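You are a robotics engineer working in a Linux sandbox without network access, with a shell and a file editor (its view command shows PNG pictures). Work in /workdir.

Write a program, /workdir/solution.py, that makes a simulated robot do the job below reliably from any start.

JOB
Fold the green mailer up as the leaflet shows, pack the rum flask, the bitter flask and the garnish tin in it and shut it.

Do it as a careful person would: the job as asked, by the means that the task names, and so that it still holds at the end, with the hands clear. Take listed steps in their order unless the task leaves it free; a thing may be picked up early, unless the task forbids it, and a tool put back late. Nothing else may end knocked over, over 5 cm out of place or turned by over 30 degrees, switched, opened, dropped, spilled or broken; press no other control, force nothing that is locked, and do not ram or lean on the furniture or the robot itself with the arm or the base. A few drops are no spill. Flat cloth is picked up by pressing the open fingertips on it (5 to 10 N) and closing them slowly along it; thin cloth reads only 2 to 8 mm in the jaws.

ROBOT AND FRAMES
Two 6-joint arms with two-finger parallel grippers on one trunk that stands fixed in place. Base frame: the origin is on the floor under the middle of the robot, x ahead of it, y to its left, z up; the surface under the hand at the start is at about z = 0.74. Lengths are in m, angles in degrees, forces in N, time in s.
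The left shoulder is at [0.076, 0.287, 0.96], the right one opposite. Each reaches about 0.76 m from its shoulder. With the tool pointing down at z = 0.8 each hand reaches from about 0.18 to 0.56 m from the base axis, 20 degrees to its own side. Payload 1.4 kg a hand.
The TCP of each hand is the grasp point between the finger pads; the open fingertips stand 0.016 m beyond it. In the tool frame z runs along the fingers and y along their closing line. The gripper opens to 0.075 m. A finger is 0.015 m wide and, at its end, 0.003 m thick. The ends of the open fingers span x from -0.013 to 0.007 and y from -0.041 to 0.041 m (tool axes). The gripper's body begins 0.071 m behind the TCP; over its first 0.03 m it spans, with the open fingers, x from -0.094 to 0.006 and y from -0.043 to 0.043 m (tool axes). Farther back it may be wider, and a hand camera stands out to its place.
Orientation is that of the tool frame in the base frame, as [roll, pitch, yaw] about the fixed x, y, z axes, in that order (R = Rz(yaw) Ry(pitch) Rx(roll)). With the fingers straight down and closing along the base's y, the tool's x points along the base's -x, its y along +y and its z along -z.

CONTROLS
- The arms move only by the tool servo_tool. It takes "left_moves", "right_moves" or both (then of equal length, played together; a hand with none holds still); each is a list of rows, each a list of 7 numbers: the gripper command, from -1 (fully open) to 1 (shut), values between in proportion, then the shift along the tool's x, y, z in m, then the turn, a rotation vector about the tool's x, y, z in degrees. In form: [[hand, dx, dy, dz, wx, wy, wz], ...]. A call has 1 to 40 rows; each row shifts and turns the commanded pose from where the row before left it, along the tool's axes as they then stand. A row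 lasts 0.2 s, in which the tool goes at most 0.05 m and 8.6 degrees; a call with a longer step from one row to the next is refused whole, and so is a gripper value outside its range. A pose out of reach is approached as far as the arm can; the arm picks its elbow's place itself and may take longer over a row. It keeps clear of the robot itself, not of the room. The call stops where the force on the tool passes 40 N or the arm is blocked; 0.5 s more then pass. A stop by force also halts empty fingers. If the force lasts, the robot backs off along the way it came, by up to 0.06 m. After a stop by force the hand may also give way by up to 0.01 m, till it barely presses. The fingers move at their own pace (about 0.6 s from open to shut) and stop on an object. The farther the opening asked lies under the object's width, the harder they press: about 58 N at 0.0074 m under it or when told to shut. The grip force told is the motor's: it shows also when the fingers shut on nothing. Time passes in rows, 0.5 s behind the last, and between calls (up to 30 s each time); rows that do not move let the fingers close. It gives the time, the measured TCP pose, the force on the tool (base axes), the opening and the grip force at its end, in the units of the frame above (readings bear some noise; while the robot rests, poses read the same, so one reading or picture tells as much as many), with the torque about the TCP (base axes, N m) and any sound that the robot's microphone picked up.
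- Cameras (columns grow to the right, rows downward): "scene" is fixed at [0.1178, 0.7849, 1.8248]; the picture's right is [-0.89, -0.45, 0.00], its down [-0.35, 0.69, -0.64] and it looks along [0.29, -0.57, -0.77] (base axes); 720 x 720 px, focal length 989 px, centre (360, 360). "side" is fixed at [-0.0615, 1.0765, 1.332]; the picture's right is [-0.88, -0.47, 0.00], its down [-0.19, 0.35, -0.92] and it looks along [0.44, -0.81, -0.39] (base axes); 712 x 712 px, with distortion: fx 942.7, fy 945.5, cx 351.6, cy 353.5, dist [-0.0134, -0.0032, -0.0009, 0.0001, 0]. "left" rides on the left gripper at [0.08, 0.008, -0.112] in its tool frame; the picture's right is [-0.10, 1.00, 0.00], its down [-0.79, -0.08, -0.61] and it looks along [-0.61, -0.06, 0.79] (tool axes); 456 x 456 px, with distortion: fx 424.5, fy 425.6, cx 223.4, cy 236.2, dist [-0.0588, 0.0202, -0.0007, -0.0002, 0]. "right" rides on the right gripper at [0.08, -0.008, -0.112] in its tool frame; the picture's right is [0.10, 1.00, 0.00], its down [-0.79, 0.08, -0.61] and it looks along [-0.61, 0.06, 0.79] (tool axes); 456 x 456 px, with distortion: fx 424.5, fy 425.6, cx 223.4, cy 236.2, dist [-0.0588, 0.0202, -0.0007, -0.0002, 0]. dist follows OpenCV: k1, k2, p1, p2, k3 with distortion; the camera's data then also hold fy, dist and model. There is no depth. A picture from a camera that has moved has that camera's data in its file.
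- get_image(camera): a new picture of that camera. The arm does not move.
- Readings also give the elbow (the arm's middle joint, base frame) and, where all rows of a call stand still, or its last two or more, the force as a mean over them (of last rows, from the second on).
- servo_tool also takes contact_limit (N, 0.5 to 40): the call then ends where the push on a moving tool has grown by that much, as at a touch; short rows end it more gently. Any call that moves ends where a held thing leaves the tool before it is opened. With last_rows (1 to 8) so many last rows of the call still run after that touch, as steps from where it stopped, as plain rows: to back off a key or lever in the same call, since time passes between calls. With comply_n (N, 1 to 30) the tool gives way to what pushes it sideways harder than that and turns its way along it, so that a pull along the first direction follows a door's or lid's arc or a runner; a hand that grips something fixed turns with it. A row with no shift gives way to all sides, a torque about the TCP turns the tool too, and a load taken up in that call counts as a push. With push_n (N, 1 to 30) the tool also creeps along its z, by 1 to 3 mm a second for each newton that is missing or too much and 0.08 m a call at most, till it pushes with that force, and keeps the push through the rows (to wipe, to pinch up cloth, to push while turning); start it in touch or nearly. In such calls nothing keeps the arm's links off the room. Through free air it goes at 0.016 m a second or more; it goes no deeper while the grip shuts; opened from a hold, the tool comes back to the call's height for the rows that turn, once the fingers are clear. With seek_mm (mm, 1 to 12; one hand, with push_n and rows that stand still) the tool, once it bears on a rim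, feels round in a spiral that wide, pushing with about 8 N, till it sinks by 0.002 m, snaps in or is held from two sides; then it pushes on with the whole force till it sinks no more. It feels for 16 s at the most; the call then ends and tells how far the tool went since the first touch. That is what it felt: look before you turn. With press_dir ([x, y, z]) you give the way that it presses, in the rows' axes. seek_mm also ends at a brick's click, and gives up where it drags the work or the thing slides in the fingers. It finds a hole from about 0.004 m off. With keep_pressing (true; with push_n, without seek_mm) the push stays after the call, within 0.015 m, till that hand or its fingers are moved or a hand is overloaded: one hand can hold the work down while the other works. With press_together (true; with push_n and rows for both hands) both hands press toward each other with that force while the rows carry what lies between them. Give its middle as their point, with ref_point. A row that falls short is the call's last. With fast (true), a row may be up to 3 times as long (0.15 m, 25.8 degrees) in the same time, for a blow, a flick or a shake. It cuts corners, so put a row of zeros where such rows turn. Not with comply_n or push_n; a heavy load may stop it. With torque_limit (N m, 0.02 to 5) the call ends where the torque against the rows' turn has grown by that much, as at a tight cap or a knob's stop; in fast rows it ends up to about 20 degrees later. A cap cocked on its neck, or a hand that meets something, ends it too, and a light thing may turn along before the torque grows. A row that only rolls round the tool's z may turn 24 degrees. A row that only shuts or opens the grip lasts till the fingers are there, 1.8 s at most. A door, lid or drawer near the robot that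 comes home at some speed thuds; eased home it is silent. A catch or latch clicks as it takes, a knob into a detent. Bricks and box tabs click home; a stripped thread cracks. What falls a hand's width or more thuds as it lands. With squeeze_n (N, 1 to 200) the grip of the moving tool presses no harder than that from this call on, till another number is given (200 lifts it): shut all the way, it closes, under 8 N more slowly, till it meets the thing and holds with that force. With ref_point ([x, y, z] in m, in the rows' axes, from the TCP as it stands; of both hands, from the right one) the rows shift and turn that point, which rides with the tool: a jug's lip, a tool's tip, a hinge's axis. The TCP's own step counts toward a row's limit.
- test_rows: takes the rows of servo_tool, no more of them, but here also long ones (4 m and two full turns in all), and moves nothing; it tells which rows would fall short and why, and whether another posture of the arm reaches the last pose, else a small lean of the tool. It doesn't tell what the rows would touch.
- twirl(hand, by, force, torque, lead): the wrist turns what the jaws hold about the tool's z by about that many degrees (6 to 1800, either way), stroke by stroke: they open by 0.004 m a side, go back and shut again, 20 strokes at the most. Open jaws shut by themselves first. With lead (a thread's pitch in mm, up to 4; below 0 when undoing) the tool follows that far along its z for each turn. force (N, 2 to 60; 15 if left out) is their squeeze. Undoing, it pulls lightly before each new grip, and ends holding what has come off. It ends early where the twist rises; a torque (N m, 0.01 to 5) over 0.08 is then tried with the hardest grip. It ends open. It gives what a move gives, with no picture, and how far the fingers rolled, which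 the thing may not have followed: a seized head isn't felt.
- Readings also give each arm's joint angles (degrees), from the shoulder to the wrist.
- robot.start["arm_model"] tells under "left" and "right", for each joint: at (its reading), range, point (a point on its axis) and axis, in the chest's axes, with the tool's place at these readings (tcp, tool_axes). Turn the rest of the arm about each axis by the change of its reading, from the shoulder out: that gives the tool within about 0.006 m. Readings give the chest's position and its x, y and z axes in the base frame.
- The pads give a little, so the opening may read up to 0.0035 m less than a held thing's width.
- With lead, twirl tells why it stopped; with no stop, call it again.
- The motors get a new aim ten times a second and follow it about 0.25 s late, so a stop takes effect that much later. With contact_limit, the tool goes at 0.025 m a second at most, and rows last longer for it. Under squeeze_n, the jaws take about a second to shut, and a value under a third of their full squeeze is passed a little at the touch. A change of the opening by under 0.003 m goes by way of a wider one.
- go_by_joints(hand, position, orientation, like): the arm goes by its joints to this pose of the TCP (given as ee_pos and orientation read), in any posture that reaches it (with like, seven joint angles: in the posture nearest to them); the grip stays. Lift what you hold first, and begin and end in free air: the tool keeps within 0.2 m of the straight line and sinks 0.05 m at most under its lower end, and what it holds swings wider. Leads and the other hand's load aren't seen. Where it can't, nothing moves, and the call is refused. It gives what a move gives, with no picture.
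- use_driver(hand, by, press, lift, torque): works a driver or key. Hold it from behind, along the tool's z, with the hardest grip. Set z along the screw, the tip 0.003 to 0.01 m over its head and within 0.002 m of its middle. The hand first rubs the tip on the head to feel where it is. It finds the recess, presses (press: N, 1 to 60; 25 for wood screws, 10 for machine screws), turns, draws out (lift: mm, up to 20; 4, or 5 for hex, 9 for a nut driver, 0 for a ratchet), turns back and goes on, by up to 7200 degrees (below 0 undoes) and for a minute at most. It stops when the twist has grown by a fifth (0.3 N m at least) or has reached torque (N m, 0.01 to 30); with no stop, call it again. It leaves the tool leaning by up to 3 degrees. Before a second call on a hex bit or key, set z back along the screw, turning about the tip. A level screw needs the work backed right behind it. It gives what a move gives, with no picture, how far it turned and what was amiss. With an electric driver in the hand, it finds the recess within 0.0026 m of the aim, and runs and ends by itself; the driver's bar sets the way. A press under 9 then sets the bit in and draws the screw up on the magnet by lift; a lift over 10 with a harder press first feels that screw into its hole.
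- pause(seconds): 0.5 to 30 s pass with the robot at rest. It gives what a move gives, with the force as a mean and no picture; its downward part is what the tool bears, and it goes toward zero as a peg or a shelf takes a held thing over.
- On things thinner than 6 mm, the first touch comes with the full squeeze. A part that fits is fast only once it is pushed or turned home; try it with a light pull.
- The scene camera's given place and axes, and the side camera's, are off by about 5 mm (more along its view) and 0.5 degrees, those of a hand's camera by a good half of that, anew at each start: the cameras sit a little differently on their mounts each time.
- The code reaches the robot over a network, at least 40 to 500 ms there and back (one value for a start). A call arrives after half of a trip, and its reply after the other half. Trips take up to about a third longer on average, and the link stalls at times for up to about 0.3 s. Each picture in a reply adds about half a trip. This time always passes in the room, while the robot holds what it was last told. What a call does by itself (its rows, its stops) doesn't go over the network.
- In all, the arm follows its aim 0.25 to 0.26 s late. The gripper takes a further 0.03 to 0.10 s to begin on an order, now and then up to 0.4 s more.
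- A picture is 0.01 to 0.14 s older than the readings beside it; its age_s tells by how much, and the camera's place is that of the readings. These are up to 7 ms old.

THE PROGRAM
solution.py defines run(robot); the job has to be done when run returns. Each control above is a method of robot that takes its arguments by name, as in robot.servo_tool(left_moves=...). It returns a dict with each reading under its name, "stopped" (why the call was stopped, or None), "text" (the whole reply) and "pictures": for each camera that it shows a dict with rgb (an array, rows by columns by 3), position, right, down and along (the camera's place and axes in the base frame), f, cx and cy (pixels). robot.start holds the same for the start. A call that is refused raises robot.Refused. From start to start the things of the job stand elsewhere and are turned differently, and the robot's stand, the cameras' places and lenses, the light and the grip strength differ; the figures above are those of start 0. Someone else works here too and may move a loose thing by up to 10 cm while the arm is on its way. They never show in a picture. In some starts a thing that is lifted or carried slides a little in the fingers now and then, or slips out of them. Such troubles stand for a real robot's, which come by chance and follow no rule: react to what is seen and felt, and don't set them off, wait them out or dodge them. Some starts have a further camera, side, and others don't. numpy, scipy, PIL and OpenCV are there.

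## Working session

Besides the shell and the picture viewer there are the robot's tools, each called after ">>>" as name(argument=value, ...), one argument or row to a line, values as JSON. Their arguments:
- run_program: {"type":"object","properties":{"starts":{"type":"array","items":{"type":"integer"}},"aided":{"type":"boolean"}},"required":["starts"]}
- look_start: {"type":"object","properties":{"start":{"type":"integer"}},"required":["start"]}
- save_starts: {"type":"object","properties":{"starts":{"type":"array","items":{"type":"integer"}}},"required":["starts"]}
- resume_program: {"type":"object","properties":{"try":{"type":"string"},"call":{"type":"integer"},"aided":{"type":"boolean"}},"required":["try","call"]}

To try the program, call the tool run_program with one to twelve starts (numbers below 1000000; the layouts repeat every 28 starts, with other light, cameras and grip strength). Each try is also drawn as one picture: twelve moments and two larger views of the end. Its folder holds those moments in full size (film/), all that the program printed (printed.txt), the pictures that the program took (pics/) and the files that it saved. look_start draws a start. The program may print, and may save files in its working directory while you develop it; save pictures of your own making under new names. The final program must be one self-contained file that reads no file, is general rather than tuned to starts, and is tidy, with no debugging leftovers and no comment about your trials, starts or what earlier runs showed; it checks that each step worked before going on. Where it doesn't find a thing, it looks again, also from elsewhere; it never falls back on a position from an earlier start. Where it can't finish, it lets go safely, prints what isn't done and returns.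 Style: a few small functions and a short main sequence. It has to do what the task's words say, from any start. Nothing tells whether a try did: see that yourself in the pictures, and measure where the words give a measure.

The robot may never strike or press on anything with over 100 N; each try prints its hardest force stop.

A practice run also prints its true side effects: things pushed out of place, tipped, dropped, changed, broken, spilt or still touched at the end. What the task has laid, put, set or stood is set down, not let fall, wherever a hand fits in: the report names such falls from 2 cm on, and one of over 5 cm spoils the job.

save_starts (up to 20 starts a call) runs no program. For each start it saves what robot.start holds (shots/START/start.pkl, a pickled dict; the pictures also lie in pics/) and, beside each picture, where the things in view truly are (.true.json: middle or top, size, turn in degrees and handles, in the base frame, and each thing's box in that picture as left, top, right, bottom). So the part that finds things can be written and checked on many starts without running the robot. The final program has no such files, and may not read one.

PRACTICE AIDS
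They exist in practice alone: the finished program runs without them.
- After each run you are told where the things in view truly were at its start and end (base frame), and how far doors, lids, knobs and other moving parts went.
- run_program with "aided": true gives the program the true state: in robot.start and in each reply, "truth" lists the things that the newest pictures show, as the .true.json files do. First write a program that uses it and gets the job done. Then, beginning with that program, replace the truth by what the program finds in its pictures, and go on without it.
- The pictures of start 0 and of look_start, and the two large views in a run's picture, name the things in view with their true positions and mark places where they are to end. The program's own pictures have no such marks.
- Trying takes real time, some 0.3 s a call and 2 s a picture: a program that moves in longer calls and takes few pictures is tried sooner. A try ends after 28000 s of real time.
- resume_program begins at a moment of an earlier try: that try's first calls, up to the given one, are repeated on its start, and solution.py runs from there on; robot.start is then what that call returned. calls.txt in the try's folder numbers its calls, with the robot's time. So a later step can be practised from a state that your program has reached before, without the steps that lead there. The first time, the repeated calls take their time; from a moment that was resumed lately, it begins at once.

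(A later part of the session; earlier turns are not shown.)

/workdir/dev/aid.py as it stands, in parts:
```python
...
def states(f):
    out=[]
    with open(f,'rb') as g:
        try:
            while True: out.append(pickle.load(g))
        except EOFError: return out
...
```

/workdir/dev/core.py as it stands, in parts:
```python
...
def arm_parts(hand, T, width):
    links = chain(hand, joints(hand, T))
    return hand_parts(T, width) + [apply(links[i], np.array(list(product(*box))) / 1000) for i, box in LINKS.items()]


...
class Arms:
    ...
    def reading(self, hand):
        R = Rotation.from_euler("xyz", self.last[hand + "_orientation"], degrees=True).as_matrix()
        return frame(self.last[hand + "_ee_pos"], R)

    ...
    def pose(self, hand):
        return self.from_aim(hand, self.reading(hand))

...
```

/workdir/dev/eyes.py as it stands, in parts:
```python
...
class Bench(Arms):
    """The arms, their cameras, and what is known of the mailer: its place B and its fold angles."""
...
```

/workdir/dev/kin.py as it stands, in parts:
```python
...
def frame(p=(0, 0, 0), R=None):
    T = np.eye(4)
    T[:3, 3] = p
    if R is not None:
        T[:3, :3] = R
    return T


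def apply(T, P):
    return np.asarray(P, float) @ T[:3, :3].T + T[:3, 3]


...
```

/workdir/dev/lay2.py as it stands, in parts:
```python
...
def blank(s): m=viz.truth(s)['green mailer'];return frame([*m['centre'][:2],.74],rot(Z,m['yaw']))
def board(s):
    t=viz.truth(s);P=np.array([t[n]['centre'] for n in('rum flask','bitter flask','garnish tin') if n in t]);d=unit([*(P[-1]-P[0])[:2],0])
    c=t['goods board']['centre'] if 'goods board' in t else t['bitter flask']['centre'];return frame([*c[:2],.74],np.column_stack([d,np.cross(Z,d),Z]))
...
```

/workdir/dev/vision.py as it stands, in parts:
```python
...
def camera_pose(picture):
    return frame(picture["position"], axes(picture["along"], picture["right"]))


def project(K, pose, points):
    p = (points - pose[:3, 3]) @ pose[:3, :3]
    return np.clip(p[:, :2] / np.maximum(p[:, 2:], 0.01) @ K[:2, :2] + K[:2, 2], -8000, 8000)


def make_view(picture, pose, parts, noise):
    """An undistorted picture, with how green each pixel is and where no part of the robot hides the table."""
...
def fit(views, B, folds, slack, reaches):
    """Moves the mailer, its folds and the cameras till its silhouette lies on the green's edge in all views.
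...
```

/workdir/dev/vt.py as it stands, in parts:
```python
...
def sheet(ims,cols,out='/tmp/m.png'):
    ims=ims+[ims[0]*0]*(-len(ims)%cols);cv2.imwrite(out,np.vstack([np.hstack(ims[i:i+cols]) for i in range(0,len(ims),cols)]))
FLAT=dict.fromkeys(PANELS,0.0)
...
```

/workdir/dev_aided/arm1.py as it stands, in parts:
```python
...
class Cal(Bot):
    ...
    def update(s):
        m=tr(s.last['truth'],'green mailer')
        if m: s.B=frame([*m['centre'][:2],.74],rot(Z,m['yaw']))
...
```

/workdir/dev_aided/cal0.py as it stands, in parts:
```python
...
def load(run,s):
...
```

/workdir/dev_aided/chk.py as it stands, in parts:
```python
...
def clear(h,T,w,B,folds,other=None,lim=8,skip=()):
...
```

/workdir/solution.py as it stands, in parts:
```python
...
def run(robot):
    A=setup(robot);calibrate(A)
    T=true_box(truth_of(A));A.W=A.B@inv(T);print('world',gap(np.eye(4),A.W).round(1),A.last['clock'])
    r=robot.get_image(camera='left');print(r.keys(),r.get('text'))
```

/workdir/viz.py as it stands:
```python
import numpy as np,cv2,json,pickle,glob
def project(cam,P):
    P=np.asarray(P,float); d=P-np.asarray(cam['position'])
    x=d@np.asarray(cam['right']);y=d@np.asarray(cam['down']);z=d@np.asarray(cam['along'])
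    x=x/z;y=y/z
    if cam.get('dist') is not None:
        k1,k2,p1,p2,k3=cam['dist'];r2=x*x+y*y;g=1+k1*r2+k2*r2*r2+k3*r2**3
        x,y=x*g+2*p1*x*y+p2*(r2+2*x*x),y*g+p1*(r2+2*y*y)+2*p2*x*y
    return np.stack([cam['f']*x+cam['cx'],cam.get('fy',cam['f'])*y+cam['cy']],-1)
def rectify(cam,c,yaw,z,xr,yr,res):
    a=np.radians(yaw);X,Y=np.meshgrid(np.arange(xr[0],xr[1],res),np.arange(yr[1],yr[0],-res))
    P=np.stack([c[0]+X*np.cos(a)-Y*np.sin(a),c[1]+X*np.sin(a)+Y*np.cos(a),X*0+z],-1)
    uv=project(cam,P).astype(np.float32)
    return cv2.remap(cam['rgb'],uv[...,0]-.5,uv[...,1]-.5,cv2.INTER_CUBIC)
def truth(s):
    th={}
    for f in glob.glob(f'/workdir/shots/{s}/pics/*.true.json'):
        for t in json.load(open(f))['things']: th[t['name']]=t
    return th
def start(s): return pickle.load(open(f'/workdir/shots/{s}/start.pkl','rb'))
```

View /tmp/m.png

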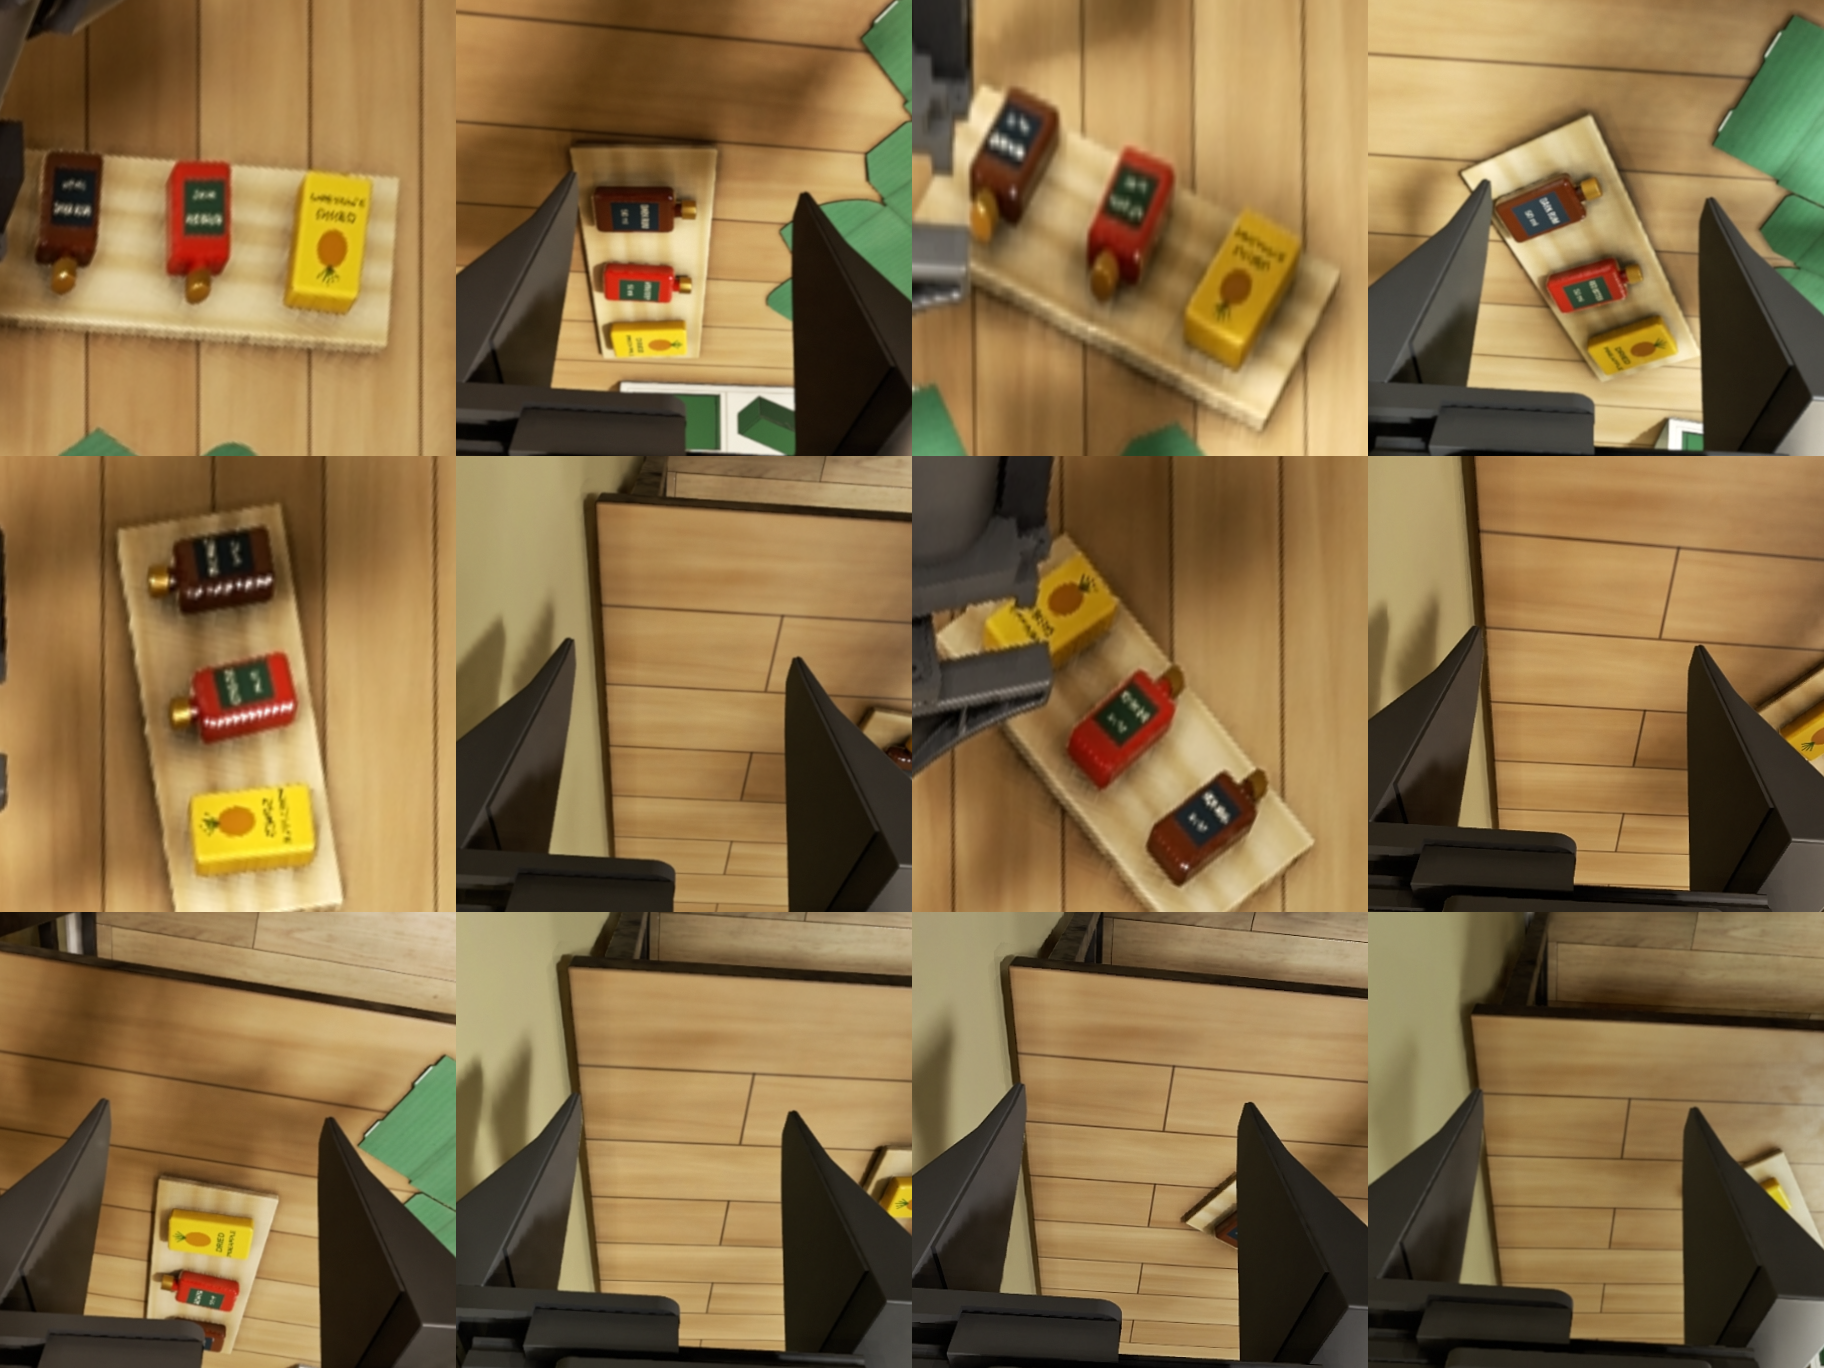

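```bash
cd /workdir; cat > dev/col.py <<'E'
from lay2 import *
S={k:[] for k in('rum','bitter','tin','wood','cap','rl','bl','pine')}
for s in range(28):
    d=viz.start(s);t=viz.truth(s);parts=sum([arm_parts(h,reading(d,h),75) for h in SIDE],[])
    m=t['green mailer'];B=blank(s)
    for c,noise in(('scene',(.5,5)),):
        p=d['pictures'][c];v=make_view(p,camera_pose(p),parts,noise);v=v._replace(pose=fit([v],B,FLAT,{'place':.01,'yaw':.01},(20,12,8,5,3,3)).poses[0])
        L=np.log(cv2.GaussianBlur(v.rgb.astype(np.float32),(0,0),.7)+6);F=np.dstack([L[...,0]-L[...,1],L[...,1]-L[...,2],L[...,0]])
        def add(k,P):
            u=project(v.K,v.pose,P).round().astype(int);u=u[(u>=0).all(1)&(u<720).all(1)];u=u[v.clear[u[:,1],u[:,0]]>0];S[k]+=list(F[u[:,1],u[:,0]])
        grid=lambda xs,ys,z=0:np.array([(x,y,z) for x in xs for y in ys])/1000
        for n,k in(('rum flask','rum'),('bitter flask','bitter'),('garnish tin','tin')):
            if n not in t: continue
            I=frame((*t[n]['centre'][:2],.77),rot(Z,t[n]['yaw']))
            if k=='tin': add(k,apply(I,grid((-18,18),range(-10,36,5))));add('pine',apply(I,grid((0,),(10,))))
            else: add(k,apply(I,grid(range(-12,13,6),(-37,-33))));add('cap',apply(I,grid((0,),(36,38),-4)));add(k[0]+'l',apply(I,grid((-9,9),(-18,-6,8))))
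        P=np.random.rand(600,3)*[.35,.4,0]+[.35,-.45,.74];b=apply(inv(board(s)),P);add('wood',P[(abs(b[:,0])>.17)|(abs(b[:,1])>.09)])
np.set_printoptions(precision=2,suppress=True,linewidth=200)
for k,a in S.items():
    a=np.array(a);print(k,len(a),*[np.percentile(a[:,i],(1,5,25,50,75,95,99)) for i in range(3)])
E
python3 dev/col.py
```

```text
rum 217 [0.33 0.52 0.61 0.7  0.83 0.93 0.95] [0.49 0.57 0.73 0.84 1.   1.15 1.19] [3.76 3.91 4.15 4.35 4.51 4.73 4.99]
bitter 205 [0.72 0.96 1.27 1.4  1.54 1.68 1.77] [0.49 0.52 0.63 0.72 0.78 0.86 0.93] [4.61 4.68 4.88 5.07 5.22 5.32 5.36]
tin 315 [0.1  0.11 0.14 0.18 0.29 0.38 0.45] [0.86 1.05 1.41 1.72 1.89 2.13 2.23] [4.87 4.96 5.2  5.35 5.44 5.53 5.56]
wood 6524 [-0.47 -0.42  0.19  0.24  0.29  0.36  0.41] [0.31 0.38 0.45 0.49 0.54 0.66 0.8 ] [3.94 4.39 4.95 5.14 5.25 5.37 5.41]
cap 74 [0.17 0.27 0.36 0.42 0.47 0.6  0.69] [0.31 0.74 1.09 1.27 1.41 1.61 1.77] [4.09 4.46 4.67 4.75 4.89 5.01 5.09]
rl 124 [-0.26 -0.2  -0.1   0.    0.13  0.48  0.59] [-0.1  -0.06  0.04  0.1   0.18  0.46  0.59] [2.74 3.02 3.38 3.62 3.84 4.46 4.6 ]
bl 115 [-0.41 -0.36 -0.2  -0.05  0.3   0.77  0.86] [0.23 0.28 0.44 0.51 0.59 0.87 0.97] [3.05 3.29 3.69 3.97 4.33 4.62 4.88]
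pine 16 [0.41 0.42 0.48 0.53 0.59 0.64 0.67] [1.53 1.54 1.87 1.92 1.98 2.12 2.15] [4.52 4.58 4.84 5.12 5.24 5.31 5.36]
```

```bash
cd /workdir; cat > dev/rp.py <<'E'
"""Replay helpers: the views of a logged run."""
import sys,json,time;sys.path[:0]=['/workdir','/workdir/dev']
from aid import *
from PIL import Image
def pic(f):
    p=json.load(open(f[:-4]+'.json'));p['rgb']=np.array(Image.open(f).convert('RGB'));return p
class Shot:
    def __init__(s,p): s.p=p
    def get_image(s,camera): return {'pictures':{camera:s.p}}
def bench(st,robot=None):
    A=Bench.__new__(Bench);A.__dict__.update(st);A.robot=robot;return A
def shots(run,start):
    d='/workdir/runs/%03d_start%d/'%(run,start);S=states(d+'state.pkl');fs=[f for f in sorted(glob.glob(d+'pics/*.png')) if int(os.path.basename(f).split('_')[0])>0]
    I=[i for i,s in enumerate(S) if s['next']=='get_image'];fs=fs[-len(I):]
    return S,[(S[i],f,S[min(i+1,len(S)-1)].get('truth')) for i,f in zip(I,fs)]
def view(st,f,noise=(.2,1),**over):
    return bench(st|over,Shot(pic(f))).view(f.split('_')[-1][:-4],noise)
E
python3 - <<'E'
import sys;sys.path[:0]=['/workdir/dev']
from rp import *
from vt import sheet
import viz
ims=[]
for s in (26,0,7,15):
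    S,L=shots(58,s);e=S[-1];cal={k:e[k] for k in('trunk','offsets','mount','scene')};best={}
    for st,f,tr in L:
        if 'right' not in f: continue
        v=view(st,f,**cal)
        for n,t in viz.truth(s).items():
            if n in('rum flask','bitter flask','garnish tin'):
                I=e['W']@frame((*t['centre'][:2],.77),rot(Z,t['yaw']));x,y=np.meshgrid(np.arange(-40,40,.25),np.arange(55,-55,-.25));u=project(v.K,v.pose,apply(I,np.c_[x.ravel(),y.ravel(),0*x.ravel()]/1000)).reshape(*x.shape,2).astype(np.float32)
                sc=cv2.remap(v.clear,u,None,0).mean()/norm(v.pose[:3,3]-I[:3,3])**.2
                if sc>best.get(n,(0,))[0]: best[n]=sc,cv2.remap(v.rgb[...,::-1].copy(),u,None,cv2.INTER_CUBIC)
    for n,(sc,im) in best.items():
        im[::40,::8]=255;im[::8,::40]=255;ims.append(im)
sheet(ims,6)
E
```

```text
Traceback (most recent call last):
  File "<stdin>", line 13, in <module>
KeyError: 'W'
```

View /tmp/m.png

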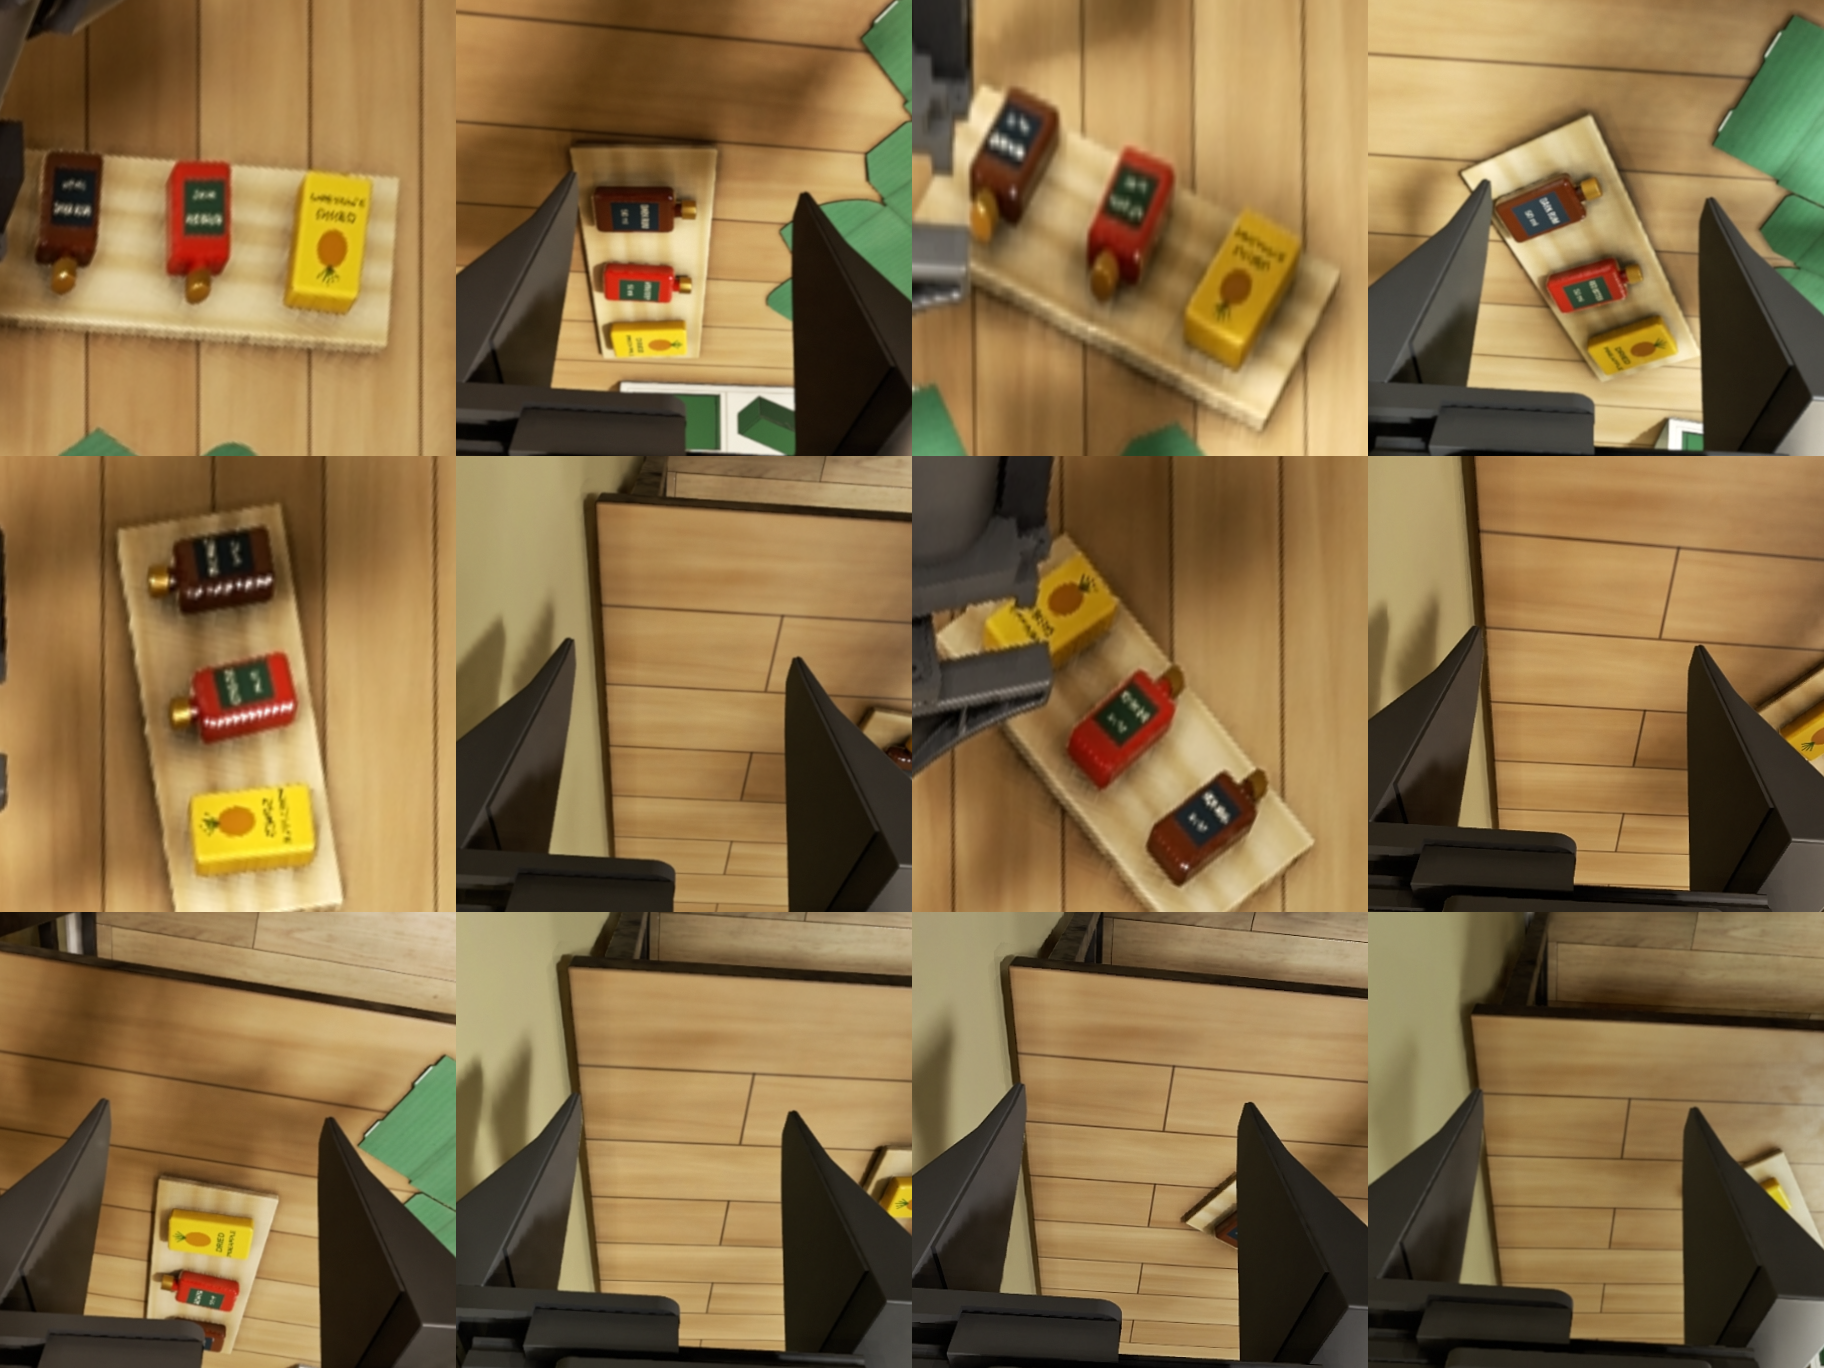

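```bash
cd /workdir; ls -l runs/058_start26; python3 - <<'E'
import sys;sys.path[:0]=['/workdir/dev']
from rp import *
for s in (26,0,7,15):
    S=states('runs/058_start%d/state.pkl'%s);print(len(S),S[-1].keys(),S[-1]['calls'],S[-1]['next'])
E
tail -3 runs/058_start26/calls.txt | cut -c1-200; cat runs/058_start26/pics/072_left.json
```

```text
total 1564
-rw-r--r-- 1 agent agent    1136 Jan  1  1970 calls.txt
drwxr-xr-x 2 agent agent    4096 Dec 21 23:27 film
-rw-r--r-- 1 agent agent 1185947 Jan  1  1970 film.png
drwxr-xr-x 2 agent agent    4096 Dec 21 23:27 pics
-rw-r--r-- 1 agent agent    2321 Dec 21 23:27 printed.txt
-rw-r--r-- 1 agent agent     277 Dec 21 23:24 solution.py
-rw-r--r-- 1 agent agent  389146 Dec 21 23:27 state.pkl
54 dict_keys(['trunk', 'offsets', 'aim', 'spot', 'grip', 'told_mount', 'mount', 'scene', 'B', 'folds', 'calls', 'truth', 'next', 'last']) 53 get_image
53 dict_keys(['trunk', 'offsets', 'aim', 'spot', 'grip', 'told_mount', 'mount', 'scene', 'B', 'folds', 'calls', 'truth', 'next', 'last']) 52 get_image
55 dict_keys(['trunk', 'offsets', 'aim', 'spot', 'grip', 'told_mount', 'mount', 'scene', 'B', 'folds', 'calls', 'truth', 'next', 'last']) 54 get_image
53 dict_keys(['trunk', 'offsets', 'aim', 'spot', 'grip', 'told_mount', 'mount', 'scene', 'B', 'folds', 'calls', 'truth', 'next', 'last']) 52 get_image
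53 141.9 s servo_tool
54 142.1 s get_image
55 148.7 s get_image
{"position": [0.191, 0.4592, 1.0332], "right": [0.0931, 0.995, 0.0363], "down": [0.5735, -0.0835, 0.815], "along": [0.814, -0.0551, -0.5783], "f": 424.5, "cx": 223.4, "cy": 236.2, "fy": 425.6, "dist": [-0.0588, 0.0202, -0.0007, -0.0002, 0], "model": "radial", "age_s": 0.036}
```

```bash
cd /workdir; cat > dev/t2.py <<'E'
from rp import *
from vt import sheet
from lay2 import blank
import viz
ims=[];V=[]
for s in (26,0,7,15):
    S,L=shots(58,s);d='/workdir/runs/058_start%d/'%s;fs=sorted(glob.glob(d+'pics/*_right.png'))[1:];sts=[st for st in S if st['next']=='get_image'][13:25];best={}
    for st,f in zip(sts,fs):
        v=view(st,f,(9,30));r=fit([v],blank(s),FLAT,{'place':.01,'yaw':.01},WIDE);v=v._replace(pose=r.poses[0]);V.append((s,v))
        for n,t in viz.truth(s).items():
            if n in('rum flask','bitter flask','garnish tin'):
                I=frame((*t['centre'][:2],.77),rot(Z,t['yaw']));x,y=np.meshgrid(np.arange(-40,40,.25),np.arange(55,-55,-.25));u=project(v.K,v.pose,apply(I,np.c_[x.ravel(),y.ravel(),0*x.ravel()]/1000)).reshape(*x.shape,2).astype(np.float32)
                sc=cv2.remap(v.clear,u,None,0).mean()/norm(v.pose[:3,3]-I[:3,3])**.2
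                if sc>best.get(n,(0,))[0]: best[n]=sc,cv2.remap(v.rgb[...,::-1].copy(),u,None,cv2.INTER_CUBIC)
    for n,(sc,im) in best.items():
        im[20::40,::8]=255;im[::8,::40]=255;ims.append(im)
sheet(ims,5);pickle.dump(V,open('/tmp/V.pkl','wb'))
E
python3 dev/t2.py
```

```text
(no output)
```

View /tmp/m.png

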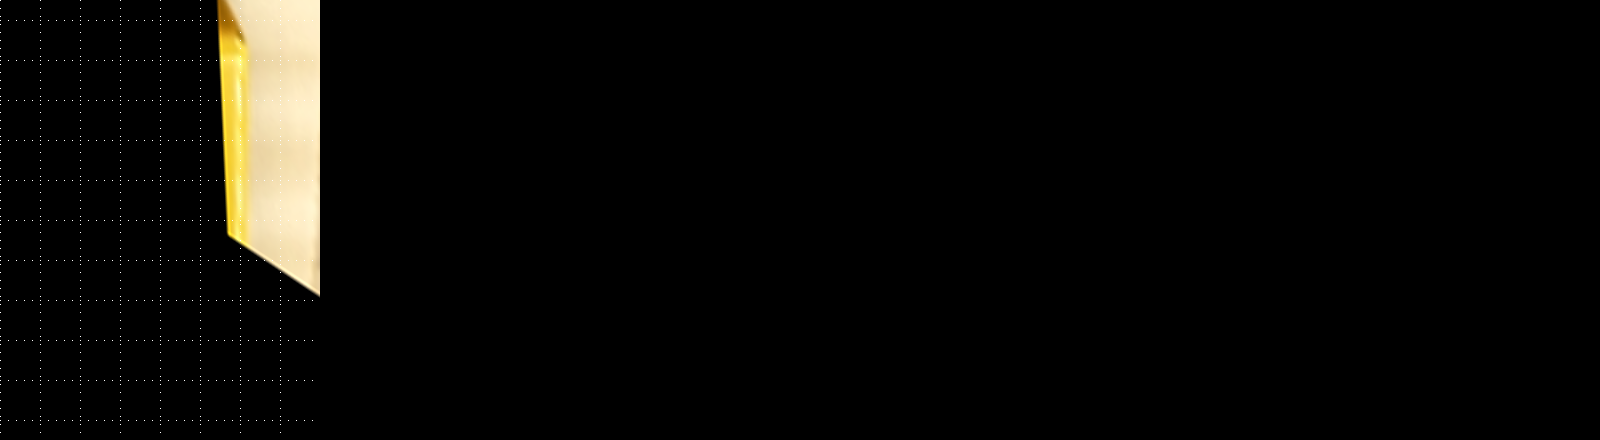

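```bash
cd /workdir; ls; wc -l dev/*.py; cat solution.py
```

```text
dev
dev_aided
mont.py
pics
runs
shots
solution.py
start0
viz.py
    65 dev/aid.py
    54 dev/arm0.py
    36 dev/arm1.py
    26 dev/cal0.py
    33 dev/cal1.py
    19 dev/cal2.py
    40 dev/cal3.py
    29 dev/cal4.py
    24 dev/cal5.py
    18 dev/cal6.py
    45 dev/chk.py
    20 dev/col.py
   139 dev/core.py
    41 dev/des.py
    11 dev/des2.py
    46 dev/dry.py
   110 dev/eyes.py
    20 dev/far.py
    52 dev/fit0.py
   114 dev/kin.py
    10 dev/lay.py
    18 dev/lay2.py
    39 dev/model.py
    15 dev/probe.py
    17 dev/rp.py
    25 dev/shape.py
    56 dev/srch.py
   386 dev/steps.py
   130 dev/steps_old.py
     7 dev/t.py
    17 dev/t2.py
    18 dev/t3.py
   129 dev/vision.py
    24 dev/vt.py
  1833 total
import sys; sys.path[:0]=['/workdir/dev']
from aid import *
def run(robot):
    A=setup(robot);calibrate(A)
    T=true_box(truth_of(A));A.W=A.B@inv(T);print('world',gap(np.eye(4),A.W).round(1),A.last['clock'])
    r=robot.get_image(camera='left');print(r.keys(),r.get('text'))
```

```bash
cd /workdir; cat dev/kin.py dev/model.py
```

```text
import cv2
import numpy as np
from numpy.linalg import inv, norm
from scipy.spatial.transform import Rotation

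SIDE = {"left": 1.0, "right": -1.0}
LOW = np.array([-148, -88, 2, -88, 2, -118.0])
HIGH = np.array([173, 118, 175, 88, 178, 118.0])


def unit(v):
    v = np.asarray(v, float)
    return v / np.linalg.norm(v)


def rot(axis, deg):
    return cv2.Rodrigues(unit(axis) * np.radians(deg))[0]


def frame(p=(0, 0, 0), R=None):
    T = np.eye(4)
    T[:3, 3] = p
    if R is not None:
        T[:3, :3] = R
    return T


def apply(T, P):
    return np.asarray(P, float) @ T[:3, :3].T + T[:3, 3]


def axes(z, x):
    z = unit(z)
    x = unit(np.asarray(x, float) - z * np.dot(z, x))
    return np.column_stack([x, np.cross(z, x), z])


def nudge(x):
    """A small motion from a turn (degrees) and a shift (mm)."""
    return frame(x[3:6] / 1000, cv2.Rodrigues(np.radians(x[:3]))[0])


def turn_of(R):
    return np.degrees(cv2.Rodrigues(np.ascontiguousarray(R))[0].ravel())


X, Y, Z = np.eye(3)


def joints(hand, T):
    """Joint angles (degrees) that put the hand at pose T; the elbow is overstretched where it is too far."""
    s = SIDE[hand]
    R = T[:3, :3]
    w = T[:3, 3] - R @ [0.044, 0, 0.1663] - [0.06, 0.3 * s, 0.96]
    q1 = np.arctan2(w[1], w[0])
    R = rot(Z, -np.degrees(q1)) @ R
    z = R[:, 2]
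    q5 = np.arcsin(np.clip(z[1], -1, 1))
    pitch = np.arctan2(-z[0], -z[2])
    r = np.hypot(w[0], w[1]) - 0.02 + 0.074 * np.sin(pitch)
    h = w[2] + 0.074 * np.cos(pitch)
    a, b, d = 0.264, np.hypot(0.245, 0.06), np.hypot(r, h)
    over, d = max(0.0, d - a - b + 1e-6), np.clip(d, 0.05, a + b - 1e-6)
    q2 = np.arctan2(r, h) - np.arccos((a * a + d * d - b * b) / (2 * a * d))
    q3 = np.pi - np.arccos((a * a + b * b - d * d) / (2 * a * b)) + np.arctan2(0.06, 0.245) - 10 * over
    q4 = pitch - q2 - q3 + np.pi
    M = (rot(Y, np.degrees(pitch)) @ rot(X, np.degrees(q5))).T @ R
    q6 = np.arctan2(-M[1, 0], -M[0, 0])
    q = np.degrees([-s * q1, q2, q3, q4, s * q5, s * q6])
    q[4] += 90
    return q


def margin(hand, T):
    """Degrees left to the nearest joint limit at pose T (negative: out of reach)."""
    q = joints(hand, T)
    return float(min((q - LOW).min(), (HIGH - q).min(), (q[2] - 20) / 2))


def chain(hand, q):
    """Frames of the six joints and of the TCP at joint angles q."""
    s = SIDE[hand]
    steps = [((0.06, 0.3 * s, 0.96), Z, -s * q[0]), ((0.02, 0, 0), Y, q[1]), ((0, 0, 0.264), Y, q[2] - 90),
             ((0.245, 0, 0.06), Y, q[3] - 90), ((0, 0, -0.074), X, s * (q[4] - 90)), ((0, 0, 0), Z, s * q[5])]
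    T, out = np.eye(4), []
    for p, a, deg in steps:
        T = T @ frame(p, rot(a, deg))
        out.append(T)
    return out + [T @ frame((-0.044, 0, -0.1663), np.diag([-1.0, 1, -1]))]


def forward(hand, q):
    return chain(hand, q)[-1]


def jacobian(hand, q, point):
    """How a point of the hand (base frame) moves and turns with each joint, per radian."""
    s = SIDE[hand]
    columns = []
    for F, axis in zip(chain(hand, q), (-s * Z, Y, Y, Y, s * X, s * Z)):
        a = F[:3, :3] @ axis
        columns.append(np.r_[np.cross(a, point - F[:3, 3]), a])
    return np.array(columns).T


def flex(hand, q):
    """Degrees by which the hand's weight bends each joint beyond its reading."""
    return jacobian(hand, q, apply(chain(hand, q)[5], (0, 0, -0.038)))[2] * [0, -1.0, -0.8, -7.7, -13.4, 0]


def gap(A, B):
    """The turn (degrees) and shift (mm) from frame A to frame B, in A's axes."""
    D = inv(A) @ B
    return np.r_[turn_of(D[:3, :3]), D[:3, 3] * 1000]
import numpy as np
from kin import *
TABLE, CARD = 0.74, 2.8


def make_panels():
    """name: (parent, point on the crease, outward direction, outline), in mm on the flat blank."""
    both = lambda half: half + [(-x, y) for x, y in half[::-1]]
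    panels = {"base": (None, None, None, both([(98.2, -56.5), (98.2, 56.5)])),
              "front": ("base", (0, -56.5), -Y, both([(3, -109), (8, -112), (11, -119.4), (95, -119.4), (95, -56.5)])),
              "back": ("base", (0, 56.5), Y, both([(95, 56.5), (95, 119.5)])),
              "lid": ("back", (0, 119.5), Y, both([(87.2, 119.5), (87.2, 229.2)])),
              "flap": ("lid", (0, 229.2), Y,
                       both([(82.6, 229.2), (82.6, 265), (80, 274), (76.5, 279.4), (70.5, 283.6), (62, 285.8)]))}
    ear = [(95, 59.3), (147.8, 62.5), (147.8, 101.8), (123, 115.7), (95, 117.3)]
    wing = [(87.2, 122), (100.5, 125.1), (110.5, 130.9), (120.5, 139.6), (130.5, 151.6), (141.4, 168.5),
            (141.4, 203.8), (87.2, 222.8)]
    strip = lambda a, b, c, d: [(a, -c), (b, -d), (b, d), (a, c)]
    for s, side in ((-1, "left "), (1, "right ")):
        for name, parent, x, outline in (("front ear", "front", 95, [(a, -b) for a, b in ear]),
                                         ("back ear", "back", 95, ear), ("wing", "lid", 87.2, wing),
                                         ("outer", "base", 98.2, strip(98.2, 161.3, 57.7, 57.7)),
                                         ("top", side + "outer", 161.3, strip(161.3, 168, 53.9, 53.9)),
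                                         ("inner", side + "top", 168, strip(168, 229.6, 53.8, 50.8))):
            panels[side + name] = (parent, (s * x, 0), s * X, [(s * a, b) for a, b in outline])
    return panels


PANELS = make_panels()


def panel_frames(folds):
    """For each panel, the motion (mm) from its place on the flat blank to its place at these fold angles."""
    frames = {"base": frame((0, 0, CARD / 2))}
    for name, (parent, point, out, _) in PANELS.items():
        if parent:
            R, p = rot(np.cross(out, Z), folds.get(name, 0.0)), np.array([*point, 0])
            frames[name] = frames[parent] @ frame(p - R @ p, R)
    return frames
```

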